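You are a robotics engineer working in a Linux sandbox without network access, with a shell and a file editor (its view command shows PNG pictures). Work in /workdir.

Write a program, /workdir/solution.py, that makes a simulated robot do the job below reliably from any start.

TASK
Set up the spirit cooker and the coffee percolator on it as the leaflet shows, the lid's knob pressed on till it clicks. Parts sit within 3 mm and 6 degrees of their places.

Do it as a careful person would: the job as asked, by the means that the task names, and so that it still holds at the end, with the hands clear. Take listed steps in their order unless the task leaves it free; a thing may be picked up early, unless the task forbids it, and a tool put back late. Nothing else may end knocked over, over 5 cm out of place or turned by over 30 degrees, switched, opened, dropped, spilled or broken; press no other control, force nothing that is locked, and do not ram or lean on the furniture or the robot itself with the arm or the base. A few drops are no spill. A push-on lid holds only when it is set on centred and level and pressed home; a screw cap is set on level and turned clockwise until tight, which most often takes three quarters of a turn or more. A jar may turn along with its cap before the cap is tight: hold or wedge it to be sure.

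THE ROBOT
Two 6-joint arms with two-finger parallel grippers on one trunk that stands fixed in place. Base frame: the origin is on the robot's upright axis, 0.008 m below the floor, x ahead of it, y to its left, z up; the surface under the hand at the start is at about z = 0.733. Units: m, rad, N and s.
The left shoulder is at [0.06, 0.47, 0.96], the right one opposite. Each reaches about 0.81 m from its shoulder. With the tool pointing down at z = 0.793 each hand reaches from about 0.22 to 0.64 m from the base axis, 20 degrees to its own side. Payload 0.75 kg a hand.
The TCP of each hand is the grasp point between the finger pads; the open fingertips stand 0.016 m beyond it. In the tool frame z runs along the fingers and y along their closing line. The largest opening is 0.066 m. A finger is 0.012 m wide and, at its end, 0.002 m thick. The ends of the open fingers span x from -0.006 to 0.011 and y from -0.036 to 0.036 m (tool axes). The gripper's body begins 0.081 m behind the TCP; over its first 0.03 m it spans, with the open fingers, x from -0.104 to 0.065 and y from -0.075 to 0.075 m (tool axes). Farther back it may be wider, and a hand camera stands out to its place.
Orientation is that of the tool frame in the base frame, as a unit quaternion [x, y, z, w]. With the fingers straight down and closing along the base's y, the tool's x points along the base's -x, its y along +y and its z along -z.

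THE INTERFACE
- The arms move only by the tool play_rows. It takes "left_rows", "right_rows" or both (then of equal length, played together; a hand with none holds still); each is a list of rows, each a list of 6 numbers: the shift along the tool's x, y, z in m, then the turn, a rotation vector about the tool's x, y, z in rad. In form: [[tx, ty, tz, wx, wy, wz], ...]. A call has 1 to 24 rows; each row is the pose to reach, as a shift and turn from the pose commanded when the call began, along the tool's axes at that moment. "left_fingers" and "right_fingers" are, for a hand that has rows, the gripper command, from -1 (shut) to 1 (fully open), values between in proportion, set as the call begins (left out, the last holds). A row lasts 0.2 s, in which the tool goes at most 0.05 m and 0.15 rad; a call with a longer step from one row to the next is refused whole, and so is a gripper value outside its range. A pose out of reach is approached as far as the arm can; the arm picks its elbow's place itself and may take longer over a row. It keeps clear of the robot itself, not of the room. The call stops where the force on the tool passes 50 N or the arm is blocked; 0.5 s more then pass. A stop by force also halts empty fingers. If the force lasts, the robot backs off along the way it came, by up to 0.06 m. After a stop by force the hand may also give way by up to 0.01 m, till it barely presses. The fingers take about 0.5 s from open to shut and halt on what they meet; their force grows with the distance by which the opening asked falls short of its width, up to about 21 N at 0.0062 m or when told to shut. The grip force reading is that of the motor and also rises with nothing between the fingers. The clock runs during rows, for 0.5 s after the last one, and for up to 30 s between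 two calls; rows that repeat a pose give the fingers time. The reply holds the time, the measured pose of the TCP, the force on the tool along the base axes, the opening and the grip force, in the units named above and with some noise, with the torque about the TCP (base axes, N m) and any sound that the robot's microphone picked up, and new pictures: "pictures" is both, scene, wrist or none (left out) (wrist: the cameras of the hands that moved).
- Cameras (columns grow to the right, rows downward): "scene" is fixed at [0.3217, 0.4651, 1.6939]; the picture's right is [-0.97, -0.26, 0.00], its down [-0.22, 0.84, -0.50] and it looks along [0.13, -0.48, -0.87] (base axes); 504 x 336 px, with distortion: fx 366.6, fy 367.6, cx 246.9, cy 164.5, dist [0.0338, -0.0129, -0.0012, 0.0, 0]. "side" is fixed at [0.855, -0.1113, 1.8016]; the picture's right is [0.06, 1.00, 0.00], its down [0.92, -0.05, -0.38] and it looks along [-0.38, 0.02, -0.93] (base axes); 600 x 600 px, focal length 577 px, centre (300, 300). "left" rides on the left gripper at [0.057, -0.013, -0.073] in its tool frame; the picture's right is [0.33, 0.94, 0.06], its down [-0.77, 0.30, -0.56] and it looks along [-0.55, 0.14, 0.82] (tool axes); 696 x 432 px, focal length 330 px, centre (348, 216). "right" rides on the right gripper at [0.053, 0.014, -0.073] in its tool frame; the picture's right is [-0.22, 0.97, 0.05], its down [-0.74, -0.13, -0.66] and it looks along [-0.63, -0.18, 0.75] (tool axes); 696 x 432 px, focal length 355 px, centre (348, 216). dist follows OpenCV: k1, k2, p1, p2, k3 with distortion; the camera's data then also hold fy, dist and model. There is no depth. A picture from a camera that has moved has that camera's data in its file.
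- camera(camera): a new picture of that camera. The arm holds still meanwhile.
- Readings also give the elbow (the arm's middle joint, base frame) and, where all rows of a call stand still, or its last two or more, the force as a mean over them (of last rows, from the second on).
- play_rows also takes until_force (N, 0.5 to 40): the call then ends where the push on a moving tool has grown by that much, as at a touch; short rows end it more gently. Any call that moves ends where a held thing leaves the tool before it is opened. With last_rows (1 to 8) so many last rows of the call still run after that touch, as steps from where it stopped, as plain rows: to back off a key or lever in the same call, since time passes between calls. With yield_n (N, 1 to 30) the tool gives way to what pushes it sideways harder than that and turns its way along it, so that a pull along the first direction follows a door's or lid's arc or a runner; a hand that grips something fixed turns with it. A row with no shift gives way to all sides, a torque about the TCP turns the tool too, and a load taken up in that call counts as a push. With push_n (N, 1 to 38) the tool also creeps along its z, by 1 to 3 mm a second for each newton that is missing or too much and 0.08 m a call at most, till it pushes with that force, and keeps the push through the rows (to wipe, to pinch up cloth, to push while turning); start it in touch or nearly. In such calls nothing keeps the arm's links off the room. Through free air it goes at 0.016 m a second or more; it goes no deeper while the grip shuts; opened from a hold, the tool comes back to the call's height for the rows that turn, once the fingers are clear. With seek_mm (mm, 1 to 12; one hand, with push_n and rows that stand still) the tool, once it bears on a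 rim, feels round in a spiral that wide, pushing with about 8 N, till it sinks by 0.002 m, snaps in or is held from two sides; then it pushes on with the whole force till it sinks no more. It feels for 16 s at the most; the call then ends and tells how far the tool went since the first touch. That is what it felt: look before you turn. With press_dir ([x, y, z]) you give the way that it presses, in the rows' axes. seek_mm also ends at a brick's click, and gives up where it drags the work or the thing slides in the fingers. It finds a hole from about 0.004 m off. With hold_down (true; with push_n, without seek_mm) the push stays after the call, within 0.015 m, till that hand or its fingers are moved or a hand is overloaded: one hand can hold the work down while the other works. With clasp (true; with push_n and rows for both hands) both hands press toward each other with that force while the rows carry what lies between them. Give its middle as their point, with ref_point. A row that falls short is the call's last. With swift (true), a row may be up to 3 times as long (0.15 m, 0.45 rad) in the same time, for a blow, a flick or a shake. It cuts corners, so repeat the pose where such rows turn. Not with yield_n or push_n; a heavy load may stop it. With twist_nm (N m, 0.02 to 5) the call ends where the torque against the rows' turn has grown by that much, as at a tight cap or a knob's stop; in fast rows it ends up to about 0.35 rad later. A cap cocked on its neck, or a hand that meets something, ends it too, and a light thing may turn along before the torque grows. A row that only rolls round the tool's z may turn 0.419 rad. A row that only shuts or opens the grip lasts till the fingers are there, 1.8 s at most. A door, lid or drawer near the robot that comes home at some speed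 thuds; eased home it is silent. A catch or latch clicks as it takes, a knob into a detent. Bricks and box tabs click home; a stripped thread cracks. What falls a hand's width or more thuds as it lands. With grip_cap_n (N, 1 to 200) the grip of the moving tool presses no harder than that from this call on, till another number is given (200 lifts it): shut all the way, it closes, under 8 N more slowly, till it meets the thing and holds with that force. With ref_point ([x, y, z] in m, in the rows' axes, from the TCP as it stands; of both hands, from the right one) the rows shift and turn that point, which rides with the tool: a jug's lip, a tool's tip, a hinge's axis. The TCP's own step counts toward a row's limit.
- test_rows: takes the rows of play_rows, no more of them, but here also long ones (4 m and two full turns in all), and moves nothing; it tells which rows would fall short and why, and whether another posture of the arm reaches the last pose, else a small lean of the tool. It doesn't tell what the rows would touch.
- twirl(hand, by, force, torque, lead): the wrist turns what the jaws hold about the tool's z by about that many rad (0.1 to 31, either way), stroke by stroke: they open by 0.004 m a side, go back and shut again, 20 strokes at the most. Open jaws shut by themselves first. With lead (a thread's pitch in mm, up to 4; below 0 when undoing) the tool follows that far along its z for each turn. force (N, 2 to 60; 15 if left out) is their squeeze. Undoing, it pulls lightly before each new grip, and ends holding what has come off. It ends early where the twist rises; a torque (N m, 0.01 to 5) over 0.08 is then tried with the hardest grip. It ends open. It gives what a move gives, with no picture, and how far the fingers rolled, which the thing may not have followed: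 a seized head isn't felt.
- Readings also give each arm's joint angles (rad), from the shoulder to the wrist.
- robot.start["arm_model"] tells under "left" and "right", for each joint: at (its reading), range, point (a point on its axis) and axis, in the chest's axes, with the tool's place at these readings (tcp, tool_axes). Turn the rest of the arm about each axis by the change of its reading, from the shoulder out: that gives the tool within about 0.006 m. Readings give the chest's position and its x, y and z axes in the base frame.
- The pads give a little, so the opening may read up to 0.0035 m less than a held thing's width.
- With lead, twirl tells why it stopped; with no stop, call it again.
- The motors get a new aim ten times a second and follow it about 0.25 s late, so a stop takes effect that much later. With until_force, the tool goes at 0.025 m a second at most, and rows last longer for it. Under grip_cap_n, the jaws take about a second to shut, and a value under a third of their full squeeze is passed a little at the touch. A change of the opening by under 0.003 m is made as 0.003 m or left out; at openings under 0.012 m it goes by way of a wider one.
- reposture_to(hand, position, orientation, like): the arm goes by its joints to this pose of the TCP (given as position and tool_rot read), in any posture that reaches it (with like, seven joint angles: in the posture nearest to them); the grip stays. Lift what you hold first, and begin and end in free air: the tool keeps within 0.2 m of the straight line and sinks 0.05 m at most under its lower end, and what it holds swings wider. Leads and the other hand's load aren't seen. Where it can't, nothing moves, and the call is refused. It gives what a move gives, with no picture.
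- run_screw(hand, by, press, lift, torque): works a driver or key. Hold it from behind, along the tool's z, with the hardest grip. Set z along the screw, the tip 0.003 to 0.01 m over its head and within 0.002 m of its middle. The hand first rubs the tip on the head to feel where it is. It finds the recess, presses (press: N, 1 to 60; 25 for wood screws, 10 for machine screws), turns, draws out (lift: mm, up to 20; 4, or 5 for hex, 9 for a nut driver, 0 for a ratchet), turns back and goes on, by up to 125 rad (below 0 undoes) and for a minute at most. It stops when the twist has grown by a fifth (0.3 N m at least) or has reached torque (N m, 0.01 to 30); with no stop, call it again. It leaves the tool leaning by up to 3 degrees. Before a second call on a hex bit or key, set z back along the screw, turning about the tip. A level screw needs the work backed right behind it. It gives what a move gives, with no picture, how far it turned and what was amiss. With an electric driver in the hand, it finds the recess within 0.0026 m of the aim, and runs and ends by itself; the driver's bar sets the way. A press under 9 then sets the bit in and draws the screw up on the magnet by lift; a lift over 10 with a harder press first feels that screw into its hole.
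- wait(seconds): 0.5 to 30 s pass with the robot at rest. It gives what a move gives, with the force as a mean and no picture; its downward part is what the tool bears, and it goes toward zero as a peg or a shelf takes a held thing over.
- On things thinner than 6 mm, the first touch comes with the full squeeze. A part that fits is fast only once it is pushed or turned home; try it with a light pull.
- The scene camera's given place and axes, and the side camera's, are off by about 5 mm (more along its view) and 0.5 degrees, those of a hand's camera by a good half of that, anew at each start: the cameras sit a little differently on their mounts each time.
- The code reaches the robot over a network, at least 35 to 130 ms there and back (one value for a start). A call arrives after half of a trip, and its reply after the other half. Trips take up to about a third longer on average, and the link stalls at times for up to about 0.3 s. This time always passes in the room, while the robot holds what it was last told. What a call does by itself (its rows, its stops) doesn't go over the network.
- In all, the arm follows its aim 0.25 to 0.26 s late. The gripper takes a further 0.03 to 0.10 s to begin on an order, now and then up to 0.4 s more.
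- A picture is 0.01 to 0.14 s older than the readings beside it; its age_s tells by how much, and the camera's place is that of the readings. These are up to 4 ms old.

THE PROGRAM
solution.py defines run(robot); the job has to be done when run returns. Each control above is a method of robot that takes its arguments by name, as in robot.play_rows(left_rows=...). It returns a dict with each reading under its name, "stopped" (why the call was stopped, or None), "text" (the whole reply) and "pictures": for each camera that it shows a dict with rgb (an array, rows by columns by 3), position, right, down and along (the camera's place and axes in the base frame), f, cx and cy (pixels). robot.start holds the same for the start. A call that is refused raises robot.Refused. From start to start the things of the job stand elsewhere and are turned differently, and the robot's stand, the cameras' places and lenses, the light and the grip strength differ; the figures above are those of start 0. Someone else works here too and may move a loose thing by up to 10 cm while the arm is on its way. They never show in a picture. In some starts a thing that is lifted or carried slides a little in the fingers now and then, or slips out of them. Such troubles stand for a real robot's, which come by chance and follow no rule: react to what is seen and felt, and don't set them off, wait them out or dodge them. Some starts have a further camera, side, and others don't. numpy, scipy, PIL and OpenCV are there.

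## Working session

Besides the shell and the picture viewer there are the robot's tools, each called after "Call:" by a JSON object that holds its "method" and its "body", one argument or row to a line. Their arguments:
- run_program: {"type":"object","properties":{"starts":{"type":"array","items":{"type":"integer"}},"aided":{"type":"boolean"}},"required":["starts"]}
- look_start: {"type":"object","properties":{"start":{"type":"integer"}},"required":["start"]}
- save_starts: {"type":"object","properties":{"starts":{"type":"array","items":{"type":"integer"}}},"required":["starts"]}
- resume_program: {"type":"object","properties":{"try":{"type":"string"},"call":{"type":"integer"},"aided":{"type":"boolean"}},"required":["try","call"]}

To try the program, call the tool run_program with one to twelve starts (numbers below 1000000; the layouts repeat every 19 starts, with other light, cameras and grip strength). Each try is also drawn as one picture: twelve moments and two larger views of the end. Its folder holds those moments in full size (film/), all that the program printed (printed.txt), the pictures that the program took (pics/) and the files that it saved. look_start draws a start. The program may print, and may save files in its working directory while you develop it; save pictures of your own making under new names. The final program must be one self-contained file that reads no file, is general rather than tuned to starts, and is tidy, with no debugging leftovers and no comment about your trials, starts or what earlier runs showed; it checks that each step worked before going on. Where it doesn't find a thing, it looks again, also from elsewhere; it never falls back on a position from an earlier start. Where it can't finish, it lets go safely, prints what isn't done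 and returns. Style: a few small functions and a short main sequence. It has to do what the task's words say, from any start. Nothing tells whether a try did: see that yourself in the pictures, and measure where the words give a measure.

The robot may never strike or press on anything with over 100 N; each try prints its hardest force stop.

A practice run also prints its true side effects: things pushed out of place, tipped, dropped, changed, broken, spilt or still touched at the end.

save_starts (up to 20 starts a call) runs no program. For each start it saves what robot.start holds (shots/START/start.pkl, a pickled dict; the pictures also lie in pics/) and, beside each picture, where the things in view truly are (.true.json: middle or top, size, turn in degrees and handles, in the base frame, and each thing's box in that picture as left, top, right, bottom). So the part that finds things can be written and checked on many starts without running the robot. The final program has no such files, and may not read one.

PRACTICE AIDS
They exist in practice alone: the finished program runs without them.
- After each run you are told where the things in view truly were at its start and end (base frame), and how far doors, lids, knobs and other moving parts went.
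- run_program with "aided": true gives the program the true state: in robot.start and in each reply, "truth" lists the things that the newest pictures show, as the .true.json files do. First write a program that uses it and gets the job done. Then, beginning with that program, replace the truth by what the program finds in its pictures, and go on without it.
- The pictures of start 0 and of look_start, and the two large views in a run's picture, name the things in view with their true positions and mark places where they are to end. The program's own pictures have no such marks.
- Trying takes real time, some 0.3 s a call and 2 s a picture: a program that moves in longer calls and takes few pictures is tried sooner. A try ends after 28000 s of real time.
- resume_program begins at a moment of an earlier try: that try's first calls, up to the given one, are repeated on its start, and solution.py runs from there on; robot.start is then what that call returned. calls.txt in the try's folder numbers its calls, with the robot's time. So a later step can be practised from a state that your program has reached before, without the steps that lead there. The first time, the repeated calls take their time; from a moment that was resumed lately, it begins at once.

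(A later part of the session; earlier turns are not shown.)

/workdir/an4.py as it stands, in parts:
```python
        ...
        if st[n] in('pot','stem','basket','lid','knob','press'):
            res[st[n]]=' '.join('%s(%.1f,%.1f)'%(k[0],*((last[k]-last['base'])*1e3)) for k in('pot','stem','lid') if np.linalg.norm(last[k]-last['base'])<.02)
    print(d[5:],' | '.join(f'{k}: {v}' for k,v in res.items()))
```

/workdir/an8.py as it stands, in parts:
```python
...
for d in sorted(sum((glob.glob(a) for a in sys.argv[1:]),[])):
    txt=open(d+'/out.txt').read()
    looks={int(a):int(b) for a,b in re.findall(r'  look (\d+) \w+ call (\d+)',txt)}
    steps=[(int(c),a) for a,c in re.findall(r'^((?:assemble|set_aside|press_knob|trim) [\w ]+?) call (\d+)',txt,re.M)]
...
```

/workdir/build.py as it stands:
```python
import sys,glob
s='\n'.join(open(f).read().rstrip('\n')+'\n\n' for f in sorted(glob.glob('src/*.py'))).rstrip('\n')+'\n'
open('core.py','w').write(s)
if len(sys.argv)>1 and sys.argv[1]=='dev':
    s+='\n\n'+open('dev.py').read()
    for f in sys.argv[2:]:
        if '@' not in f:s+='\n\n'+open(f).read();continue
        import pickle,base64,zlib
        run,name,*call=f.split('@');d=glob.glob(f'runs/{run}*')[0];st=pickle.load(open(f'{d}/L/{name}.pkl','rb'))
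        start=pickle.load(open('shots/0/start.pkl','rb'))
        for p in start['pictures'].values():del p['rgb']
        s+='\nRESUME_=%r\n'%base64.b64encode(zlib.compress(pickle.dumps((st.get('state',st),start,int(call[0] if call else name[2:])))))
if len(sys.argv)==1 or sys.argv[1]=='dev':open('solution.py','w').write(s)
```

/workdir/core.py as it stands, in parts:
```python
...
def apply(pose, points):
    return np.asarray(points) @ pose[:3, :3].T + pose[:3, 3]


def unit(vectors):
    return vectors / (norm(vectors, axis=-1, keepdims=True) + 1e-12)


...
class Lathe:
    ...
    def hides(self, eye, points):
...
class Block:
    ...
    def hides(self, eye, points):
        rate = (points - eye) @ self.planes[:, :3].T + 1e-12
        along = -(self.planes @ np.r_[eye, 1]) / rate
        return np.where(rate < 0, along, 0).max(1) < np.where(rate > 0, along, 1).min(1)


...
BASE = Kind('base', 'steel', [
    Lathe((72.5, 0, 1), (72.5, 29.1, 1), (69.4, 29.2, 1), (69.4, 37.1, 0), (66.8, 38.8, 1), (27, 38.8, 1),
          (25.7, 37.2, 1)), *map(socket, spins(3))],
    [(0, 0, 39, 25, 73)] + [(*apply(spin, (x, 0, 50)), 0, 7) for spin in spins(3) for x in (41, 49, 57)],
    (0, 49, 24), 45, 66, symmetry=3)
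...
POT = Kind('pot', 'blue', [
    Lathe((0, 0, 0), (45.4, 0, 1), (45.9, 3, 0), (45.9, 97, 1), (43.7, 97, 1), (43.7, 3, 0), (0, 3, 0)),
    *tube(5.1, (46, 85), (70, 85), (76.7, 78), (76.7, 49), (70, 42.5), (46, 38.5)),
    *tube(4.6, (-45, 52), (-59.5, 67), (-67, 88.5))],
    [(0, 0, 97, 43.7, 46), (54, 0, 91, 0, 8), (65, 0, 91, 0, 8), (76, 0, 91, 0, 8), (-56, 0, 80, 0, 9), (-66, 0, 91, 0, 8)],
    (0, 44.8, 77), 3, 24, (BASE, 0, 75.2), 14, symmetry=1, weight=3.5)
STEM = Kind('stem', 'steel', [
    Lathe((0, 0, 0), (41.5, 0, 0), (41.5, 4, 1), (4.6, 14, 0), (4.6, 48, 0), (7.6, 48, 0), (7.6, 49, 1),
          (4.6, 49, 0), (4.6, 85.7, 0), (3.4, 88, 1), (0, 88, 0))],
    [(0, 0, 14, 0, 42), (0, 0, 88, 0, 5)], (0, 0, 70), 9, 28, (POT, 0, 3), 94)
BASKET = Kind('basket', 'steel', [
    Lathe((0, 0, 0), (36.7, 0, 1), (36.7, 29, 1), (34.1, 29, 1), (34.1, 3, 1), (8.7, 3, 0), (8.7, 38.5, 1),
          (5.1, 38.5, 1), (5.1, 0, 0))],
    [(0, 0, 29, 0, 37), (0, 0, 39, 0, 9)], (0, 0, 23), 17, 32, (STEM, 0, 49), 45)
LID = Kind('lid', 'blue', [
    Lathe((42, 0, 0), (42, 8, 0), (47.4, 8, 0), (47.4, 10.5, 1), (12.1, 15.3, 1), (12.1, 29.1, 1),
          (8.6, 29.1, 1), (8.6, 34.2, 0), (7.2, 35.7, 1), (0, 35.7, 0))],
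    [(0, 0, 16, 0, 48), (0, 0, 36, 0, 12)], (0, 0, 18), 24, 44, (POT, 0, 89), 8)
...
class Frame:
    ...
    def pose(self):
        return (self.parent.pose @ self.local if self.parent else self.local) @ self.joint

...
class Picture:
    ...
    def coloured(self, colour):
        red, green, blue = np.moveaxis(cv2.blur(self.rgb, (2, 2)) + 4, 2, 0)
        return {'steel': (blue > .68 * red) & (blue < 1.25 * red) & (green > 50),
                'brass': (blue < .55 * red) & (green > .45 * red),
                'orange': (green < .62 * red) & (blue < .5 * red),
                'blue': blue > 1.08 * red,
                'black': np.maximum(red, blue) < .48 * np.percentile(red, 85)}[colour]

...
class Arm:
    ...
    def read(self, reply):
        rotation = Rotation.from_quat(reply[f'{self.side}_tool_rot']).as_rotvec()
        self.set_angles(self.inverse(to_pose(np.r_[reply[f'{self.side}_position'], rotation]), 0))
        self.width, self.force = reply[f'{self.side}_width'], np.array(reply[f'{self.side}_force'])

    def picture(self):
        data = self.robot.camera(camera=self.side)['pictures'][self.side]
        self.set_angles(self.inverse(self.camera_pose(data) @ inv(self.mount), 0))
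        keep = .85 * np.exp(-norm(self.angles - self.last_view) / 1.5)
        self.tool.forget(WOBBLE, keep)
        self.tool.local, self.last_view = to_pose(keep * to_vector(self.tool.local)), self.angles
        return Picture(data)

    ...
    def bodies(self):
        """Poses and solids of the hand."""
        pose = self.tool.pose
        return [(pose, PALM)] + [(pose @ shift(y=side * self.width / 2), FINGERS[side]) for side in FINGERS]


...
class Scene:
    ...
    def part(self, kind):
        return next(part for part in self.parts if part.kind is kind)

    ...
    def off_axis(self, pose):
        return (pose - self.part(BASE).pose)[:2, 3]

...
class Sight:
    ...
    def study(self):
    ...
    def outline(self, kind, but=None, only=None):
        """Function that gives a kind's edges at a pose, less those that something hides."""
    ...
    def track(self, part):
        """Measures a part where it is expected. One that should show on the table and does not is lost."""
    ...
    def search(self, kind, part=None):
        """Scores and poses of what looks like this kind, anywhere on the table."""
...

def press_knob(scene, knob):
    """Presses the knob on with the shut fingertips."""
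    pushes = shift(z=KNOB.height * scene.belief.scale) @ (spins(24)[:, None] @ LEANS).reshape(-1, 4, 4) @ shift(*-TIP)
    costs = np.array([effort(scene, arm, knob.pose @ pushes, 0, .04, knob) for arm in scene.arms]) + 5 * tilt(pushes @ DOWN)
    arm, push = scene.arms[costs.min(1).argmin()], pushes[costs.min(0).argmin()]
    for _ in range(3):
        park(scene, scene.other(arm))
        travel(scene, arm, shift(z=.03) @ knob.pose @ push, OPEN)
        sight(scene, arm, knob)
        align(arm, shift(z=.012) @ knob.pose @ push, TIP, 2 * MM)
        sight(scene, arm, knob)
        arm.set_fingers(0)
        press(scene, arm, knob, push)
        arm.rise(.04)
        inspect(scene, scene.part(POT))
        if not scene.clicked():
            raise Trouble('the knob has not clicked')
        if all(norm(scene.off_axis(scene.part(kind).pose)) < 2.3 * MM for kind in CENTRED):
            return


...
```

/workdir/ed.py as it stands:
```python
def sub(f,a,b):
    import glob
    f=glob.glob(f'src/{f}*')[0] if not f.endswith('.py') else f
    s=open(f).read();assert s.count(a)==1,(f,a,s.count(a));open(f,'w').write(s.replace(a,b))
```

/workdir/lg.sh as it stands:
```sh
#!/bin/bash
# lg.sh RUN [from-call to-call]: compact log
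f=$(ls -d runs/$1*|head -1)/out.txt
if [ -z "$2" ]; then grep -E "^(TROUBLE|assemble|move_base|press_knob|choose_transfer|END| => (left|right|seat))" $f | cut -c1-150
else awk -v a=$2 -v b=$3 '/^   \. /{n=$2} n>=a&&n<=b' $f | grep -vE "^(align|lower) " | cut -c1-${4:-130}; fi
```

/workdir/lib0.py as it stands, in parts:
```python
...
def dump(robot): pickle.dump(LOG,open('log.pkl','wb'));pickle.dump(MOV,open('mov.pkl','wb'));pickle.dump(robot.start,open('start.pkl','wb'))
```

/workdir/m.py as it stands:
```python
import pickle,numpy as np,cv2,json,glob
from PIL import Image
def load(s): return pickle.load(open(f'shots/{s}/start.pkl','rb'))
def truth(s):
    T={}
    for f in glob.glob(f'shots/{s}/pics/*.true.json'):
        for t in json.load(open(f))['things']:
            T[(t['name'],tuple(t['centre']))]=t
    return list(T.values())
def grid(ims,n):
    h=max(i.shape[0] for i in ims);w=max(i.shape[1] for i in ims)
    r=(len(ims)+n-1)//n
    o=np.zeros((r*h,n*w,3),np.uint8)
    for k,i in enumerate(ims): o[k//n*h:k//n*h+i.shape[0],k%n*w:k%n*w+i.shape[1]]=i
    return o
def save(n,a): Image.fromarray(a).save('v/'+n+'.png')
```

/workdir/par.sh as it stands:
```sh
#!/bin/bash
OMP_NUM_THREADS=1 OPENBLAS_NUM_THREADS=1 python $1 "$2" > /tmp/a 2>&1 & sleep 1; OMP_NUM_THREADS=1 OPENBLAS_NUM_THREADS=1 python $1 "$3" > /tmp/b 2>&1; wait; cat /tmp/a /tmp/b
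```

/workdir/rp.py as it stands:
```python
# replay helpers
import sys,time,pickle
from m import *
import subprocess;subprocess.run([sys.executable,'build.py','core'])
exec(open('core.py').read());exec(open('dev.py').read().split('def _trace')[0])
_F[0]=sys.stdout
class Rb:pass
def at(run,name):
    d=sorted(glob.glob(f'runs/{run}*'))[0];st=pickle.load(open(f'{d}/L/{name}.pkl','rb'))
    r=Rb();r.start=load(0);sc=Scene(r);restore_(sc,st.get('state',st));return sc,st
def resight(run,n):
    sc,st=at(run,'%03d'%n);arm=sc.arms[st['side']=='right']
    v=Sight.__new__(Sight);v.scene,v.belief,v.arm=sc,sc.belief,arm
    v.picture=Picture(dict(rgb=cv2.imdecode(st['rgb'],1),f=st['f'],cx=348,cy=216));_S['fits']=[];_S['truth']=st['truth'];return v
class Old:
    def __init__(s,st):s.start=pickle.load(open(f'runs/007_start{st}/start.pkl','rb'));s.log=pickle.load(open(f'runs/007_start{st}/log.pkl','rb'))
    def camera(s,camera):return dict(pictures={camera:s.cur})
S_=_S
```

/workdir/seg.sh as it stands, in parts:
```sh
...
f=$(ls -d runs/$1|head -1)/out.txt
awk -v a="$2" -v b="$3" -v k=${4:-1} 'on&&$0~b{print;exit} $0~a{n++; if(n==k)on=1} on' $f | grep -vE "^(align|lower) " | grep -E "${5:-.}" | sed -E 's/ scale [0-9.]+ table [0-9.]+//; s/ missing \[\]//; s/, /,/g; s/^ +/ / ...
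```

View /workdir/v/a.png

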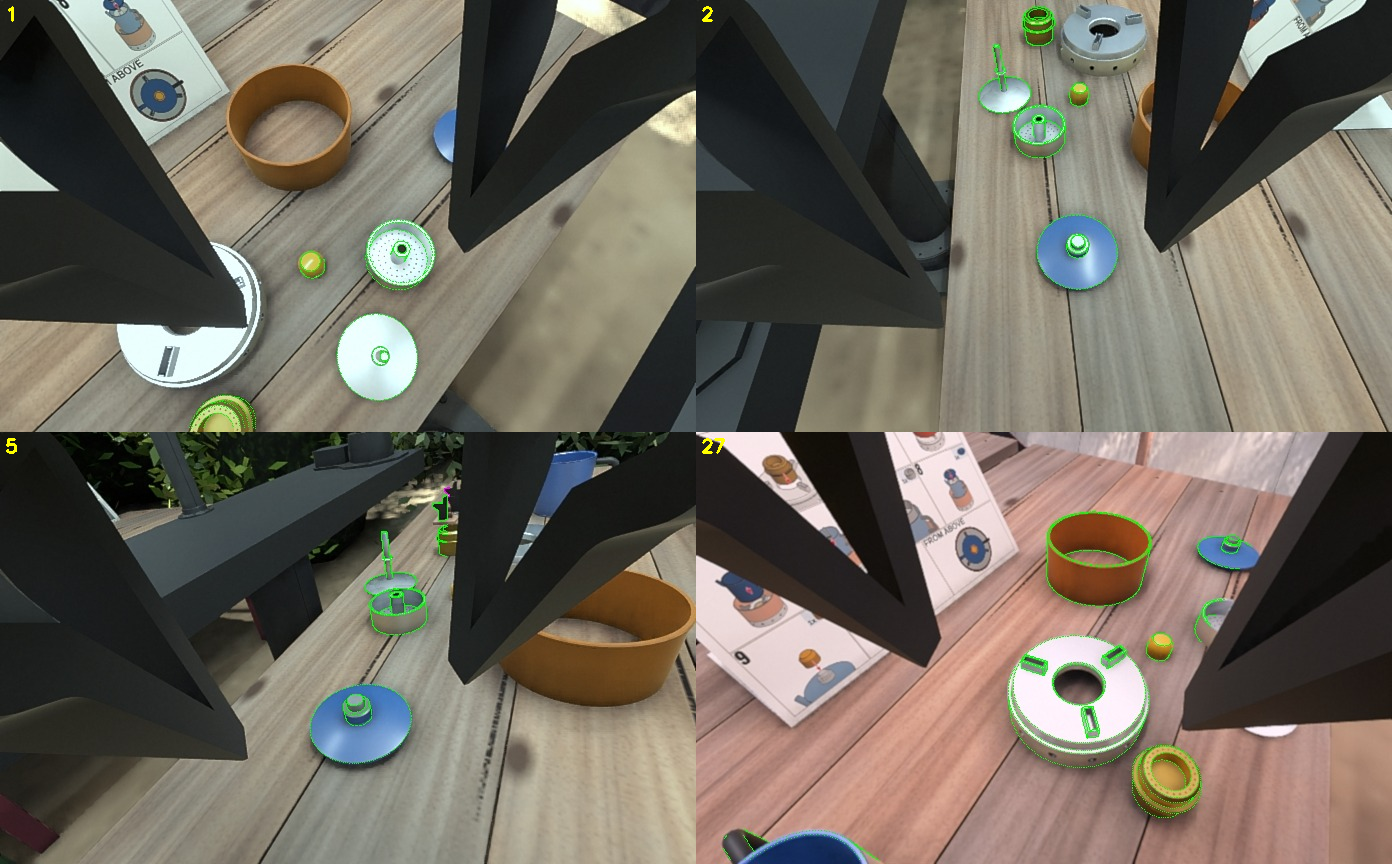

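```bash
cd /workdir && cat > col.py <<'E'
# colour samples per part / table / fingers
from rp import *
rng=np.random.default_rng(0);out=[]
runs=sorted(d[5:] for g in('018','019','021','025','027') for d in glob.glob(f'runs/{g}*'))
for run in runs[int(sys.argv[1])::2]:
    for n in range(3,26,2):
        try:v=resight(run+'/',n)
        except Exception as e:continue
        sc=v.scene;pic=v.picture;cam=v.arm.camera.pose
        ok=[p for p in sc.parts if p.found and p.confirmed and p.parent is sc.table and not p.kind.righted and v.track(p)]
        cam=v.arm.camera.pose
        u=np.mgrid[2:696:4,2:432:4].reshape(2,-1).T;rays=np.c_[(u-pic.centre)/pic.focal,np.ones(len(u))];far=apply(cam,rays*1.5);rgb=cv2.blur(pic.rgb,(2,2))[u[:,1],u[:,0]]
        def sil(pose,solids):
            b=inv(pose);return np.any([s.hides(apply(b,cam[:3,3]),apply(b,far)) for s in solids],0)
        fing=np.any([sil(*b) for b in v.arm.bodies()[1:]],0)
        S={p:sil(p.pose@sc.belief.grow,p.kind.solids) for p in sc.parts if p.found};cnt=np.sum(list(S.values()),0)+fing
        rec=dict(run=run,n=n,side=v.arm.side,all=rgb[::7].astype(np.uint8),fing=rgb[fing][::5].astype(np.uint8),parts=[(p.kind.name,rgb[S[p]&(cnt==1)].astype(np.uint8)) for p in ok])
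        d=far-cam[:3,3];hit=cam[:3,3]+d*((sc.table.pose[2,3]-cam[2,3])/d[:,2:]);on=(d[:,2]<0)&(hit[:,0]>.28)&(hit[:,0]<.68)&(hit[:,1]>-.6)&(hit[:,1]<.4)
        rec['table']=rgb[on&(cnt==0)][::5].astype(np.uint8);rec['region']=rgb[on][::5].astype(np.uint8)
        out.append(rec)
pickle.dump(out,open(f'col{sys.argv[1]}.pkl','wb'))
E
time ./par.sh col.py 0 1
```

```text
real	0m1.660s
user	0m1.140s
sys	0m0.168s
```

```bash
cd /workdir && cat par.sh; ls -la col?.pkl; sed -i "s/except Exception as e:continue/except FileNotFoundError as e:continue/" col.py; timeout 20 python col.py 0
```

```text
#!/bin/bash
OMP_NUM_THREADS=1 OPENBLAS_NUM_THREADS=1 python $1 "$2" > /tmp/a 2>&1 & sleep 1; OMP_NUM_THREADS=1 OPENBLAS_NUM_THREADS=1 python $1 "$3" > /tmp/b 2>&1; wait; cat /tmp/a /tmp/b
-rw-r--r-- 1 agent agent 5 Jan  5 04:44 col0.pkl
-rw-r--r-- 1 agent agent 5 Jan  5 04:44 col1.pkl
```

```bash
cd /workdir && sed -i "s/for run in runs/for run_ in runs/; s/resight(run+/resight(run_+/; s/run=run,/run=run_,/; s/except FileNotFoundError as e:continue/except FileNotFoundError as e:print(e);continue/" col.py; timeout 20 python col.py 0 | head -3; ls runs/027_start54/L | head -3; cat m.py
```

```text
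[Errno 2] No such file or directory: 'runs/018_start0/L/L/003.pkl'
[Errno 2] No such file or directory: 'runs/018_start0/L/L/005.pkl'
[Errno 2] No such file or directory: 'runs/018_start0/L/L/007.pkl'
000.jpg
000.pkl
001.jpg
import pickle,numpy as np,cv2,json,glob
from PIL import Image
def load(s): return pickle.load(open(f'shots/{s}/start.pkl','rb'))
def truth(s):
    T={}
    for f in glob.glob(f'shots/{s}/pics/*.true.json'):
        for t in json.load(open(f))['things']:
            T[(t['name'],tuple(t['centre']))]=t
    return list(T.values())
def grid(ims,n):
    h=max(i.shape[0] for i in ims);w=max(i.shape[1] for i in ims)
    r=(len(ims)+n-1)//n
    o=np.zeros((r*h,n*w,3),np.uint8)
    for k,i in enumerate(ims): o[k//n*h:k//n*h+i.shape[0],k%n*w:k%n*w+i.shape[1]]=i
    return o
def save(n,a): Image.fromarray(a).save('v/'+n+'.png')Traceback (most recent call last):
  File "/workdir/col.py", line 7, in <module>
    try:v=resight(run_+'/',n)
          ~~~~~~~^^^^^^^^^^^^
  File "/workdir/rp.py", line 12, in resight
    sc,st=at(run,'%03d'%n);arm=sc.arms[st['side']=='right']
          ~~^^^^^^^^^^^^^^
  File "/workdir/rp.py", line 9, in at
    d=sorted(glob.glob(f'runs/{run}*'))[0];st=pickle.load(open(f'{d}/L/{name}.pkl','rb'))
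                                                          ~~~~^^^^^^^^^^^^^^^^^^^^^^^^^^
FileNotFoundError: [Errno 2] No such file or directory: 'runs/025_start49/L/L/005.pkl'

During handling of the above exception, another exception occurred:

Traceback (most recent call last):
  File "/workdir/col.py", line 8, in <module>
    except FileNotFoundError as e:print(e);continue
                                  ~~~~~^^^
BrokenPipeError: [Errno 32] Broken pipe
```

```bash
cd /workdir && sed -i "s/resight(run_+'\/',n)/resight(run_,n)/" col.py; time ./par.sh col.py 0 1 | tail -5
```

```text
[Errno 2] No such file or directory: 'runs/018_start0/L/021.pkl'
[Errno 2] No such file or directory: 'runs/018_start0/L/023.pkl'
[Errno 2] No such file or directory: 'runs/018_start0/L/025.pkl'
real	2m8.585s
user	4m4.956s
sys	0m2.397s
```

```bash
cd /workdir && cat > col2.py <<'E'
import pickle,numpy as np
np.set_printoptions(precision=2,suppress=True,linewidth=200)
R=pickle.load(open('col0.pkl','rb'))+pickle.load(open('col1.pkl','rb'))
def lr(px):
    px=px.astype(float)+4;return np.c_[px[:,1]/px[:,0],px[:,2]/px[:,0]]
if __name__=='__main__':
  cams={}
  for r in R:cams.setdefault((r['run'].split('_')[1],r['side']),[]).append(r)
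  print(len(cams))
  rows={}
  for k,rs in cams.items():
    d=dict(table=np.median(lr(np.vstack([r['table'] for r in rs])),0),fing=np.median(lr(np.vstack([r['fing'] for r in rs])),0))
    for nm in {n for r in rs for n,_ in r['parts']}:
        px=np.vstack([p for r in rs for n,p in r['parts'] if n==nm])
        if len(px)>15:d[nm]=np.median(lr(px),0)
    rows[k]=d
  for ref in None,'table','fing':
    print('ref',ref)
    for nm in 'table fing base stem basket burner knob'.split()+['wind shield','pot','lid','pot rest']:
        a=np.array([d[nm]/(d[ref] if ref else 1) for d in rows.values() if nm in d]);l=np.log(a)
        print('  %-12s n=%3d g/r'%(nm,len(a)),np.percentile(a[:,0],[0,50,100]),'sd %.3f'%l[:,0].std(),' b/r',np.percentile(a[:,1],[0,50,100]),'sd %.3f'%l[:,1].std())
E
python col2.py
```

```text
112
ref None
  table        n=112 g/r [0.7  0.85 0.96] sd 0.067  b/r [0.37 0.63 0.85] sd 0.150
  fing         n=112 g/r [0.73 0.89 1.06] sd 0.060  b/r [0.55 0.77 1.  ] sd 0.116
  base         n=112 g/r [0.85 0.98 1.09] sd 0.047  b/r [0.67 0.95 1.12] sd 0.082
  stem         n= 79 g/r [0.88 0.98 1.08] sd 0.046  b/r [0.76 0.97 1.14] sd 0.080
  basket       n= 69 g/r [0.74 0.94 1.09] sd 0.080  b/r [0.53 0.87 1.1 ] sd 0.181
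  burner       n= 82 g/r [0.52 0.74 0.91] sd 0.111  b/r [0.08 0.34 0.5 ] sd 0.358
  knob         n= 91 g/r [0.58 0.74 0.92] sd 0.088  b/r [0.06 0.29 0.59] sd 0.359
  wind shield  n= 93 g/r [0.34 0.49 0.57] sd 0.107  b/r [0.05 0.24 0.38] sd 0.442
  pot          n= 93 g/r [0.9  1.1  1.67] sd 0.098  b/r [0.77 1.33 2.98] sd 0.194
  lid          n= 50 g/r [1.03 1.26 1.52] sd 0.096  b/r [1.2  1.67 2.19] sd 0.156
  pot rest     n= 90 g/r [0.69 0.79 0.91] sd 0.066  b/r [0.38 0.59 0.84] sd 0.161
ref table
  table        n=112 g/r [1. 1. 1.] sd 0.000  b/r [1. 1. 1.] sd 0.000
  fing         n=112 g/r [0.96 1.05 1.19] sd 0.050  b/r [0.96 1.22 1.6 ] sd 0.102
  base         n=112 g/r [0.97 1.16 1.36] sd 0.058  b/r [1.06 1.52 2.16] sd 0.118
  stem         n= 79 g/r [1.05 1.16 1.34] sd 0.053  b/r [1.23 1.53 2.16] sd 0.113
  basket       n= 69 g/r [0.95 1.1  1.36] sd 0.082  b/r [0.88 1.38 2.19] sd 0.192
  burner       n= 82 g/r [0.68 0.88 1.12] sd 0.100  b/r [0.15 0.55 0.79] sd 0.342
  knob         n= 91 g/r [0.72 0.87 1.02] sd 0.070  b/r [0.15 0.44 0.8 ] sd 0.284
  wind shield  n= 93 g/r [0.4  0.58 0.7 ] sd 0.100  b/r [0.07 0.37 0.66] sd 0.434
  pot          n= 93 g/r [1.02 1.31 1.98] sd 0.111  b/r [1.14 2.2  3.86] sd 0.194
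  lid          n= 50 g/r [1.2  1.49 1.96] sd 0.102  b/r [1.94 2.64 3.83] sd 0.143
  pot rest     n= 90 g/r [0.85 0.95 1.1 ] sd 0.050  b/r [0.6  0.96 1.26] sd 0.142
ref fing
  table        n=112 g/r [0.84 0.95 1.04] sd 0.050  b/r [0.63 0.82 1.04] sd 0.102
  fing         n=112 g/r [1. 1. 1.] sd 0.000  b/r [1. 1. 1.] sd 0.000
  base         n=112 g/r [0.98 1.1  1.22] sd 0.038  b/r [1.   1.26 1.53] sd 0.082
  stem         n= 79 g/r [1.02 1.1  1.19] sd 0.029  b/r [1.08 1.27 1.46] sd 0.063
  basket       n= 69 g/r [0.89 1.07 1.2 ] sd 0.072  b/r [0.76 1.16 1.45] sd 0.165
  burner       n= 82 g/r [0.63 0.85 1.05] sd 0.097  b/r [0.12 0.45 0.65] sd 0.339
  knob         n= 91 g/r [0.7  0.82 1.01] sd 0.066  b/r [0.1  0.37 0.7 ] sd 0.314
  wind shield  n= 93 g/r [0.4  0.55 0.69] sd 0.089  b/r [0.06 0.31 0.53] sd 0.422
  pot          n= 93 g/r [0.99 1.23 1.89] sd 0.089  b/r [0.96 1.77 3.72] sd 0.179
  lid          n= 50 g/r [1.16 1.4  1.8 ] sd 0.096  b/r [1.65 2.14 2.96] sd 0.142
  pot rest     n= 90 g/r [0.78 0.91 1.  ] sd 0.046  b/r [0.55 0.78 1.  ] sd 0.126
```

```bash
cd /workdir && cat > col3.py <<'E'
from col2 import *
def old(c,px,al):
    red,green,blue=(px.astype(float)+4).T
    return {'steel': (blue > .68 * red) & (blue < 1.25 * red) & (green > 50),
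                'brass': (blue < .55 * red) & (green > .45 * red),
                'orange': (green < .62 * red) & (blue < .5 * red),
                'blue': blue > 1.08 * red,
                'black': np.maximum(red, blue) < .48 * np.percentile(al[:,0]+4., 85)}[c]
def new(c,px,al):
    red=px[:,0]+4.;g,b=lr(px).T;G,B=np.median(lr(al[al[:,0]>=np.median(al[:,0])]),0)
    return {'steel': (b > min(.68,1.15*B)) & (b < max(1.25,1.6*B)) & (g*red > 50),
                'brass': (b < max(.55,.8*B)) & (g > .42),
                'orange': (g < max(.62,.84*G)) & (b < max(.5,.75*B)),
                'blue': b > min(1.08,1.5*B),
                'black': np.maximum(red, b*red) < .48 * np.percentile(al[:,0]+4., 85)}[c]
C={'base':'steel','stem':'steel','basket':'steel','burner':'brass','knob':'brass','wind shield':'orange','pot':'blue','lid':'blue','pot rest':'black'}
for nm,c in C.items():
  for f in old,new:
    d={};t={}
    for r in R:
        k=(r['run'].split('_')[1],r['side'])
        if len(r['table'])>50:t.setdefault(k,[]).append(f(c,r['table'],r['all']).mean())
        for n,p in r['parts']:
            if n==nm and len(p)>12:d.setdefault(k,[]).append(f(c,p,r['all']).mean())
    print('%-12s'%nm,f.__name__,'lowest',np.sort([np.mean(v) for v in d.values()])[:6],'table',np.percentile([np.mean(v) for v in t.values()],[25,50,75,90,100]))
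E
python col3.py
```

```text
base         old lowest [0.48 0.52 0.62 0.62 0.62 0.62] table [0.02 0.19 0.5  0.69 0.92]
base         new lowest [0.48 0.59 0.62 0.62 0.64 0.64] table [0.07 0.2  0.5  0.69 0.92]
stem         old lowest [0.65 0.67 0.67 0.7  0.73 0.76] table [0.02 0.19 0.5  0.69 0.92]
stem         new lowest [0.72 0.74 0.8  0.83 0.84 0.85] table [0.07 0.2  0.5  0.69 0.92]
basket       old lowest [0.04 0.13 0.22 0.23 0.33 0.39] table [0.02 0.19 0.5  0.69 0.92]
basket       new lowest [0.22 0.24 0.39 0.45 0.45 0.45] table [0.07 0.2  0.5  0.69 0.92]
burner       old lowest [0.58 0.63 0.67 0.7  0.71 0.72] table [0.03 0.12 0.43 0.72 0.98]
burner       new lowest [0.58 0.65 0.71 0.73 0.74 0.74] table [0.06 0.18 0.43 0.73 0.98]
knob         old lowest [0.41 0.58 0.69 0.7  0.71 0.75] table [0.03 0.12 0.43 0.72 0.98]
knob         new lowest [0.58 0.71 0.75 0.76 0.76 0.8 ] table [0.06 0.18 0.43 0.73 0.98]
wind shield  old lowest [0.63 0.7  0.72 0.77 0.78 0.79] table [0.   0.   0.01 0.02 0.08]
wind shield  new lowest [0.76 0.81 0.87 0.88 0.88 0.88] table [0.   0.   0.02 0.03 0.24]
pot          old lowest [0.   0.   0.1  0.2  0.31 0.37] table [0.   0.   0.   0.01 0.03]
pot          new lowest [0.   0.   0.2  0.24 0.57 0.57] table [0.   0.   0.01 0.02 0.06]
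lid          old lowest [0.54 0.55 0.57 0.59 0.66 0.66] table [0.   0.   0.   0.01 0.03]
lid          new lowest [0.68 0.71 0.73 0.73 0.76 0.76] table [0.   0.   0.01 0.02 0.06]
pot rest     old lowest [0.65 0.7  0.71 0.75 0.79 0.8 ] table [0.03 0.05 0.07 0.09 0.14]
pot rest     new lowest [0.65 0.7  0.71 0.75 0.79 0.8 ] table [0.03 0.05 0.07 0.09 0.14]
```

```bash
cd /workdir && python - <<'E'
from ed import sub
sub('50','''    def coloured(self, colour):
        red, green, blue = np.moveaxis(cv2.blur(self.rgb, (2, 2)) + 4, 2, 0)
        return {'steel': (blue > .68 * red) & (blue < 1.25 * red) & (green > 50),
                'brass': (blue < .55 * red) & (green > .45 * red),
                'orange': (green < .62 * red) & (blue < .5 * red),
                'blue': blue > 1.08 * red,
''','''    def coloured(self, colour, cast):
        """Pixels of a colour, allowing for a colour cast up to that factor."""
        red, green, blue = np.moveaxis(cv2.blur(self.rgb, (2, 2)) + 4, 2, 0)
        low, high = red / cast, red * cast
        return {'steel': (blue > .68 * low) & (blue < 1.25 * high) & (green > 50 / cast),
                'brass': (blue < .55 * high) & (green > .45 * low),
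                'orange': (green < .66 * high) & (blue < .5 * high),
                'blue': blue > 1.04 * low,
''')
sub('70','''        self.rack, self.border, self.station, self.pictures = [], None, None, 0
''','''        self.rack, self.border, self.station = [], None, None
        self.searches = 0       # pictures in a row with a part missing
''')
sub('70','''        self.pictures += 1
''','''        self.searches = 0 if all(part.found for part in self.parts) else self.searches + 1
''')
sub('70','self.scene.pictures > 20: ','self.scene.searches > 20:')
sub('70','''        picture, outline, mask = self.picture, self.outline(kind, part), self.picture.coloured(kind.colour)
''','''        picture, outline = self.picture, self.outline(kind, part)
        mask = picture.coloured(kind.colour, np.interp(self.scene.searches, [6, 16], [1, 1.25]))
''')
E
cat tl.py; cat x_survey.py
```

```text
from rp import *
ims=[]
cases=[('021_start40',(16,17,18),1),('020_start13',(8,9),1),('020_start9',(12,13),1),('020_start13',(12,13),10),('020_start6',(12,13),10),('020_start9',(33,34),2),('020_start1',(34,35),4),('020_start13',(34,35),4),('020_start4',(35,36),4),('020_start6',(34,35),4),
('020_start1',(10,11),1),('020_start1',(14,15),10),('020_start4',(13,14),10),('020_start9',(16,17),10),('020_start1',(29,30),2),('020_start13',(29,30),2),('020_start4',(30,31),2),('020_start6',(29,30),2)]
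se=Sight.search
def nm(k):return k.name[-6:]+(str(TOPPLED.index(k)) if k in TOPPLED else '')
def search(s,k,*a):
    t=time.time();r=se(s,k,*a);print('    ',nm(k),'%.1fs'%(time.time()-t),[(round(float(f[0]),2),round(np.degrees(heading(s.arm.camera.pose@f[2])))) for f in sorted(r,key=lambda f:-f[0])][:5]) if r else 0;return r
Sight.search=search
for c in eval(sys.argv[1]):
  run,ns,i=cases[c];sc=None
  for n in ns:
    v=resight(run,n)
    if sc is None:
        sc=v.scene;sc.pictures=10
        for p in sc.parts:
            if not p.found and p is not sc.parts[i]:p.found=True;p.local=shift(5,5)
    else:
        arm=sc.arms[v.arm.side=='right']
        for a,b in zip(sc.arms,v.scene.arms):a.set_angles(b.angles);a.width=b.width
        v.scene,v.belief,v.arm=sc,sc.belief,arm;arm.tool.forget(WOBBLE,.5)
    t=time.time();seen=v.study();p=sc.parts[i]
    M,k=p.pose,p.kind
    while k.righted:M,k=M@k.stance,k.righted
    cen=apply(M,[0,0,k.height/2]);tr=min((t for t in S_['truth'] if t['name'].split()[-1]==k.name.split()[-1]),key=lambda t:norm(cen-t['centre']))
    print(c,run,n,'%.1fs'%(time.time()-t),nm(p.kind),p.found,p.confirmed,'%.2f'%p.score,mm_(cen-tr['centre'],0),round(np.degrees(tilt(M))),tr['tilt'])
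    u=v.picture.size-np.int32(v.picture.project(apply(inv(v.arm.camera.pose),tr['centre'])));u=u.clip(0)*2
    ims.append(np.pad(overlay_(v,seen,2),((120,120),(120,120),(0,0)))[u[1]:u[1]+240,u[0]:u[0]+240])
save('l%d'%c,grid(ims,6))
def run(robot):
    try: main(robot)
    finally: dump(robot)
def main(robot):
    A={h:Arm(robot,h) for h in SH}
    for h,sg in(('left',1),('right',-1)):
        A[h].goq(ik(h,np.array([.33,sg*.42,1.03]),down()),v=False)
    for h,spots in(('left',[(.44,.33),(.42,.06)]),('right',[(.46,-.46),(.46,-.17)])):
        a=A[h];p=robot.start['pictures'][h];R0=Rot.from_quat(robot.start[h+'_tool_rot']).as_matrix();cp=R0.T@(p['position']-robot.start[h+'_position']);ca=R0.T@p['along']
        for s in spots:
            best=None;az=a.az(s)
            for lean in np.arange(-.6,.8,.1):
                for roll in np.arange(-.8,.81,.2):
                    R=down(az,lean,roll);ax=R@ca;t=np.r_[s,.73]-ax*.40-R@cp;q=ik(h,t,R)
                    if q is not None and q[2]>.5 and t[0]>.28 and q[4]>.3:
                        c=ax[2]+.1*(az+roll)**2
                        if best is None or c<best[0]:best=c,q,lean,roll,ax[2],t
            print(h,s,np.round(best[2:5],2),best[5].round(2));a.goq(best[1],hold=1,v=False);a.pic('survey')
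        a.goq(ik(h,np.array([.33,SH[h][1]*.9,1.03]),down()),v=False)
    o=robot.test_rows(right_rows=[[0,0,.1,0,0,0]]);print({k:v for k,v in o.items() if k not in('truth','text')})
    o=robot.test_rows(right_rows=[[0,0,.1,0,0,0],[.14,0,.27,0,0,0]]);print({k:v for k,v in o.items() if k not in('truth','text')})
```

```bash
cd /workdir && python - <<'E'
from m import *
import os
print({(t['name'],t['tilt']) for s in os.listdir('shots') for t in truth(s) if t['tilt']})
E
cat > tcast.py <<'E'
from rp import *
for run in eval(sys.argv[1]):
  for n in range(0,5):
    out=[]
    for s in 0,16:
        v=resight(run,n);v.scene.searches=s;before=[p for p in v.scene.parts if p.found];t0=time.time()
        if len(before)==11:break
        v.study();o=[]
        for p in v.scene.parts:
            if p.found and p not in before:
                e=min([norm(p.pose[:2,3]-t['centre'][:2]) for t in S_['truth'] if t['name'].split()[-1]==p.kind.name.split()[-1]]+[1])
                o.append(p.kind.name.split()[-1][:4]+('!WRONG%.2f'%p.score if e>.035 else ''))
        out.append(' '.join(o)+' %.0fs'%(time.time()-t0))
    if out:print(run[4:],n,' | '.join(out),flush=True)
E
time ./par.sh tcast.py "['027_start54','025_start45','027_start56','027_start57']" "['027_start58','027_start60','025_start47','025_start50']"
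```

```text
set()
start54 0 burn rest rest 7s | burn rest rest 10s
start54 1 shie stem bask knob 12s | shie stem bask knob 15s
start54 2 lid 6s | lid 9s
start54 3 base rest 6s | base rest 8s
start54 4  3s |  4s
start45 0 burn rest rest rest shie knob 6s | burn rest rest rest shie knob 7s
start45 1 pot stem bask 4s | pot stem bask 9s
start45 2 lid 1s | lid 2s
start45 3  1s |  1s
start45 4  1s |  2s
start56 0 burn rest rest 7s | burn rest rest 10s
start56 1 base stem bask lid knob 9s | base stem bask lid knob 15s
start56 2  6s |  9s
start56 3 rest shie 5s | rest shie 6s
start56 4  0s |  0s
start57 0 burn rest rest knob 7s | burn rest rest knob 9s
start57 1 base pot bask lid 10s | base pot bask lid 13s
start57 2 stem!WRONG0.60 7s | stem!WRONG0.59 7s
start57 3 rest 5s | rest shie 6s
start57 4  1s |  2s
start58 0 rest rest bask 8s | rest rest bask 11s
start58 1 base burn stem knob 8s | base burn stem knob 12s
start58 2 shie 6s | shie 7s
start58 3 rest 6s | rest pot 7s
start58 4  0s |  1s
start60 0 base knob 7s | base knob 10s
start60 1 stem lid 8s | stem lid 16s
start60 2 burn shie bask 8s | burn shie bask 12s
start60 3 rest rest rest 4s | rest rest rest 4s
start60 4  5s |  7s
start47 0 rest 7s | rest 10s
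start47 1 base burn pot bask knob 11s | base burn pot bask knob 15s
start47 2 stem 7s | stem 9s
start47 3  4s |  5s
start47 4 rest shie 5s | rest shie 5s
start50 0 base burn 7s | base burn 9s
start50 1 pot stem bask lid knob 7s | pot stem bask lid knob 9s
start50 2  3s |  4s
start50 3 rest rest 4s | rest rest 4s
start50 4 rest 5s | rest 5s
real	4m54.106s
user	8m56.830s
sys	0m0.708s
```

```bash
cd /workdir && cat > an9.py <<'E'
# believed offsets before and after each press
from rp import *
import re
for d in sorted(sum((glob.glob(a) for a in sys.argv[1:]),[])):
    txt=open(d+'/out.txt').read()
    if 'press_knob' not in txt:continue
    txt=txt[txt.index('press_knob'):];txt=txt.split('survey')[0]
    ns=[int(re.search(r'  look (\d+)',txt).group(1))]+[int(re.findall(r'  look (\d+)',seg)[:2][-1]) for seg in txt.split('inspect pot')[1:]];o=[]
    for n in ns:
        v=resight(d[5:],n);v.study();sc=v.scene
        o.append(' '.join('%s(%.1f,%.1f)'%(k.name[0],*1e3*sc.off_axis(sc.part(k).pose)) for k in (POT,STEM,BASKET,LID)))
    print(d[5:].replace('_start','/'),' > '.join(o))
E
python an9.py 'runs/025*' 'runs/027*'
```

```text
025/43 p(0.1,-0.4) s(1.8,-1.1) b(0.2,-1.3) l(-0.2,-1.7) > p(0.1,-1.9) s(1.7,-2.6) b(0.2,-2.6) l(-0.3,-2.8) > p(-0.1,-0.0) s(1.5,-0.7) b(0.2,-0.7) l(-0.8,0.7)
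025/44 p(-1.3,-0.4) s(0.3,0.5) b(0.1,0.4) l(-0.6,-0.1) > p(-1.5,-0.4) s(0.2,0.4) b(-0.1,0.4) l(-1.8,0.3)
025/45 p(1.0,1.5) s(0.9,-0.4) b(0.2,0.7) l(-0.2,0.4) > p(0.8,1.4) s(0.8,-0.4) b(0.1,0.6) l(-0.1,0.7)
025/46 p(-0.8,0.3) s(0.7,0.6) b(-0.3,0.5) l(0.4,0.8) > p(-0.7,0.2) s(0.8,0.5) b(-0.2,0.4) l(0.6,0.4)
025/47 p(-0.5,0.8) s(0.5,0.3) b(-0.1,0.4) l(-0.8,1.4) > p(-0.2,0.8) s(0.7,0.3) b(0.1,0.4) l(-0.6,1.2)
025/48 p(-0.1,-0.3) s(0.0,-0.4) b(0.7,-0.8) l(-0.6,-0.9) > p(-0.9,-0.5) s(-0.8,-0.5) b(-0.1,-0.9) l(-1.4,-1.1)
025/49 p(1.3,-0.1) s(2.5,0.9) b(2.0,1.1) l(1.1,0.4) > p(1.2,0.2) s(2.4,1.1) b(1.9,1.3) l(0.9,0.5) > p(0.8,-1.4) s(2.0,-0.4) b(1.5,-0.0) l(-0.3,-1.9)
025/50 p(-1.0,1.2) s(-0.1,0.4) b(-0.0,0.4) l(-0.4,0.2) > p(-0.5,-1.1) s(0.3,-1.8) b(0.2,-1.4) l(-0.3,-1.4)
025/51 p(-0.2,1.4) s(1.5,0.1) b(-0.4,-0.6) l(1.0,0.1) > p(0.1,1.4) s(1.7,0.1) b(-0.2,-0.4) l(1.1,0.3)
025/52 p(0.2,0.4) s(1.0,-1.0) b(0.1,-1.0) l(3.4,1.0) > p(-0.1,1.5) s(0.7,0.1) b(-0.5,-0.1) l(1.3,1.4)
025/53 p(1.1,0.1) s(0.3,-0.4) b(-0.0,0.0) l(-0.0,-0.1) > p(0.3,1.1) s(-0.5,0.5) b(-0.6,0.7) l(-0.4,0.7)
027/54 p(0.9,-0.6) s(-0.0,-0.1) b(-0.5,0.2) l(0.5,-1.5) > p(0.2,-1.3) s(-0.7,-0.8) b(-1.3,-0.4) l(-0.4,-1.8)
027/55 p(-1.4,-0.5) s(-0.4,-0.0) b(-0.8,0.1) l(-0.6,-1.0) > p(-0.7,0.1) s(0.3,0.6) b(-0.2,0.7) l(0.0,-0.4)
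027/56 p(-0.0,-0.9) s(-1.4,-1.6) b(0.2,0.2) l(0.1,-0.4) > p(-0.1,-0.6) s(-1.4,-1.4) b(0.1,0.4) l(0.1,-0.3)
027/57 p(-1.7,-1.5) s(0.3,-0.0) b(-0.3,-0.8) l(-0.2,-1.0) > p(1.3,-2.7) s(3.2,-1.2) b(2.9,-2.1) l(3.4,-0.5) > p(-0.7,0.4) s(1.3,2.0) b(0.9,1.5) l(0.4,3.0) > p(-0.5,-0.3) s(1.4,1.3) b(1.0,0.7) l(0.5,1.6)
027/58 p(0.6,0.8) s(0.2,1.6) b(1.4,1.5) l(0.4,1.5) > p(0.8,-2.9) s(0.4,-2.1) b(2.0,-2.2) l(1.0,-5.1) > p(0.2,-0.2) s(-0.1,0.7) b(1.5,0.3) l(0.1,0.3)
027/59 p(-0.3,-0.2) s(0.9,0.0) b(-0.6,-0.2) l(-0.1,-1.4) > p(-0.1,-0.1) s(1.0,0.1) b(-0.5,-0.2) l(-0.2,-1.4)
027/60 p(-0.1,0.0) s(1.3,-0.2) b(0.7,0.9) l(1.0,-0.3) > p(-0.2,-0.0) s(1.2,-0.2) b(0.7,0.8) l(0.7,-0.3)
027/61 p(-0.3,0.1) s(0.5,0.6) b(0.4,-0.5) l(0.3,-1.1) > p(-0.4,0.4) s(0.4,0.9) b(0.3,-0.1) l(0.4,-0.2)
027/62 p(0.0,-1.1) s(-0.7,-1.8) b(1.1,-3.2) l(-0.3,-0.8) > p(0.0,-0.9) s(-0.7,-1.6) b(1.1,-3.1) l(-0.4,-0.7) > p(0.1,-0.9) s(-0.6,-1.6) b(1.2,-3.0) l(-0.2,-0.7) > p(-0.2,0.5) s(-0.8,-0.2) b(1.0,-1.8) l(-0.7,1.1)
027/74 p(0.7,0.1) s(-0.9,-0.8) b(-0.5,0.2) l(-0.2,-0.3) > p(0.6,-1.0) s(-1.0,-1.9) b(-0.5,-1.0) l(-0.1,-1.6)
027/75 p(-1.0,0.2) s(-0.1,-1.1) b(-0.3,-0.4) l(0.4,2.4) > p(-0.4,0.9) s(0.5,-0.4) b(0.2,0.3) l(0.9,1.1)
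027/78 p(-0.4,-1.4) s(-1.0,-1.0) b(-0.4,-0.5) l(-0.8,-0.4) > p(-1.2,-1.2) s(-1.9,-0.9) b(-1.1,-0.6) l(-1.5,-0.8)
```

```bash
cd /workdir && f(){ ./lg.sh $1 $2 $3 120 | grep -E "^   \.|climb|=> lower" | sed -E 's/, /,/g; s/^   \. ([0-9]+) [0-9.]+/ \1/; s/ w [0-9.]+//'; }; f 027_start58 658 680; echo; f 027_start57 772 800; echo; f 027_start57 818 835
```

```text
 658 r 1 [393.1,-48.0,966.1] [6.6,8.1,10.0] S-5.1
 659 r 1 [392.9,-48.8,965.8] [5.7,8.6,9.9] S-5.1
 660 r 1 [392.9,-48.8,965.9] [0.8,2.3,8.6] S-4.5
 => lower [0.2,0.2,1.2] rot [1.0,-8.0,-3.0]
 661 r 1 [392.8,-48.9,965.9] [5.0,7.0,10.6] S-5.5
 662 r 1 [392.8,-49.2,965.7] [1.1,1.7,11.3] S-6.1
 663 r 1 [392.4,-49.8,965.4] [4.1,6.2,15.8] S-8.2
 664 r 1 [392.2,-50.5,965.7] [-1.7,-2.3,10.8] S-5.8
 665 r 1 [392.0,-49.8,965.3] [-3.0,-3.0,13.5] S-7.2
 666 r 1 [393.0,-49.1,964.9] [3.0,3.6,19.7] S-10.3 heard: snap
 667 r 1 [392.8,-49.3,964.9] [0.9,0.1,18.9] S-10.2
 668 r 1 [392.8,-49.6,964.9] [0.6,2.8,19.8] S-10.7
 669 r 1 [392.1,-50.9,965.0] [-2.0,-1.9,13.0] S-7.1
 670 r 1 [392.0,-51.0,965.0] [-2.3,-2.3,14.0] S-7.6
 671 r 1 [392.0,-51.2,964.9] [-2.8,-3.7,14.2] S-7.8
 672 r 1 [392.0,-51.1,964.9] [-3.0,-3.6,13.5] S-7.4
 673 r 1 [391.9,-51.2,964.8] [-2.5,-4.3,14.8] S-7.9
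 674 r 1 [391.9,-51.2,964.8] [-1.6,-2.8,16.6] S-8.7
 675 r 1 [392.2,-50.8,964.8] [-4.8,-7.3,14.8] S-8.0
 676 r 1 [392.4,-50.5,964.8] [-5.6,-7.9,15.0] S-8.2
 677 r 1 [392.4,-50.3,965.0] [5.3,6.0,14.9] S-7.7
climb right call 677
 678 r 1 [392.0,-50.7,965.0] [5.9,7.2,7.0] S-3.7
 679 r 1 [390.9,-53.3,964.9] [-2.0,-1.9,-3.1] S1.5
 680 r 1 [392.2,-51.8,971.0] [-2.7,-2.8,-3.5] S1.7

 772 l 1 [451.5,24.1,977.3] [2.8,-5.0,1.1] S-0.4
 773 l 1 [452.7,23.9,975.1] [3.4,-4.5,2.4] S-1.2
 774 l 1 [452.9,23.5,974.6] [4.8,-5.9,9.2] S-5.2
 775 l 1 [453.1,23.8,974.5] [1.6,-3.1,10.5] S-6.2
 776 l 1 [453.0,24.0,974.6] [2.6,-3.0,9.4] S-5.4
 777 l 1 [453.1,24.3,974.5] [-1.7,2.9,4.7] S-2.9
 => lower [0.7,-0.6,3.4] rot [-1.0,-11.0,3.0]
 778 l 1 [453.8,23.5,974.6] [3.3,-5.5,11.4] S-6.5
 779 l 1 [453.6,23.7,974.5] [4.1,-6.5,12.8] S-7.3
 780 l 1 [453.6,23.9,974.4] [0.3,-2.0,10.9] S-6.6
 781 l 1 [453.8,24.0,974.4] [4.2,-6.0,14.5] S-8.4
 782 l 1 [453.5,24.8,973.9] [4.1,-5.6,15.2] S-8.7
 783 l 1 [453.6,25.6,973.8] [2.4,-5.4,15.9] S-9.2
 784 l 1 [453.5,25.7,973.8] [-5.8,4.9,13.5] S-8.2
 785 l 1 [453.9,25.3,973.8] [-2.7,1.0,15.6] S-9.1
 786 l 1 [454.0,25.4,973.7] [-5.4,3.6,16.1] S-9.6
 787 l 1 [454.3,25.1,973.5] [-8.1,6.7,16.1] S-9.8
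 788 l 1 [454.4,25.1,973.5] [-5.0,4.0,19.3] S-11.5
 789 l 1 [455.1,23.8,972.9] [0.6,-1.6,24.1] S-14.1 heard: snap
 790 l 1 [454.9,24.0,972.9] [-2.3,0.2,25.2] S-15.1
 791 l 1 [453.8,26.4,973.0] [-5.3,3.2,18.5] S-11.2
 792 l 1 [453.8,26.4,973.0] [1.5,-2.9,20.5] S-11.9
 793 l 1 [453.8,26.4,973.0] [-4.8,5.2,19.3] S-11.6
 794 l 1 [453.8,26.3,973.0] [-5.1,5.0,19.9] S-11.9
 795 l 1 [454.2,25.8,973.0] [-8.3,7.5,19.1] S-11.5
 796 l 1 [454.2,25.7,973.0] [-4.0,5.2,19.0] S-11.4
 797 l 1 [454.4,25.8,973.3] [3.5,-4.5,8.2] S-4.8
climb left call 797
 798 l 1 [453.3,27.3,973.6] [-2.5,1.2,-0.4] S0.0
 799 l 1 [453.1,27.5,975.4] [-2.6,2.8,-3.9] S2.1
 800 l 1 [454.0,26.4,978.9] [-1.8,1.5,-3.8] S2.1

 818 l 1 [454.4,27.8,980.3] [6.8,-6.6,1.4] S-0.5
 819 l 1 [454.4,27.6,977.4] [6.7,-7.2,0.9] S-0.2
 820 l 1 [453.7,27.5,973.7] [7.4,-8.5,2.7] S-1.3
 821 l 1 [453.7,27.3,973.5] [4.9,-5.5,5.6] S-3.1
 822 l 1 [453.8,27.4,973.5] [3.1,-3.6,5.0] S-2.8
 823 l 1 [454.2,27.6,973.4] [-2.6,1.7,4.1] S-2.6
 824 l 1 [454.1,27.5,973.4] [1.7,-4.6,6.8] S-3.9
 825 l 1 [454.1,27.5,973.5] [-3.0,2.0,2.1] S-1.3
 => lower [0.5,-0.2,3.5] rot [1.0,-10.0,-0.0]
 826 l 1 [454.0,27.6,973.6] [1.4,-1.6,0.8] S-0.3
 827 l 1 [454.4,27.1,973.5] [4.3,-4.8,5.0] S-2.7
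 828 l 1 [453.9,27.6,973.3] [7.2,-7.7,7.6] S-4.2
 829 l 1 [453.7,27.5,973.3] [6.7,-6.3,9.8] S-5.6
 830 l 1 [452.9,28.2,973.4] [1.8,-2.8,6.6] S-4.0
 831 l 1 [452.9,28.2,973.4] [3.5,-3.3,8.5] S-5.0
 832 l 1 [452.6,28.4,973.3] [2.6,-2.1,10.1] S-6.0
 833 l 1 [452.9,28.1,973.5] [4.4,-6.2,4.4] S-2.3
climb left call 833
 834 l 1 [452.4,29.2,973.5] [3.0,-3.3,-1.8] S1.0
 835 l 1 [451.7,29.9,980.0] [5.7,-6.7,1.1] S-0.3
```

```bash
cd /workdir && cat > an10.py <<'E'
from rp import *
import re
A=[]
for d in sorted(sum((glob.glob(a) for a in sys.argv[1:]),[])):
    txt=open(d+'/out.txt').read()
    if 'press_knob' not in txt:continue
    txt=txt[txt.index('press_knob'):];txt=txt.split('survey')[0];side=re.search(r'climb (\w+)',txt).group(1)
    for seg in txt.split('inspect pot')[1:]:
        v=resight(d[5:],int(re.findall(r'  look (\d+)',seg)[:2][-1]));v.study();sc=v.scene
        u=unit(sc.arms[side=='right'].shoulder[:2]-sc.part(BASE).pose[:2,3]);w=np.array([-u[1],u[0]])*(1 if side=='left' else -1)
        A.append([1e3*sc.off_axis(sc.part(k).pose)@x for k in(POT,LID) for x in(u,w)])
A=np.array(A);print(len(A),A.mean(0).round(2),A.std(0).round(2))
E
python an10.py 'runs/021*' 'runs/025*' 'runs/027*'
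```

```text
45 [-0.22  0.16 -0.22 -0.18] [0.95 0.77 1.28 1.18]
```

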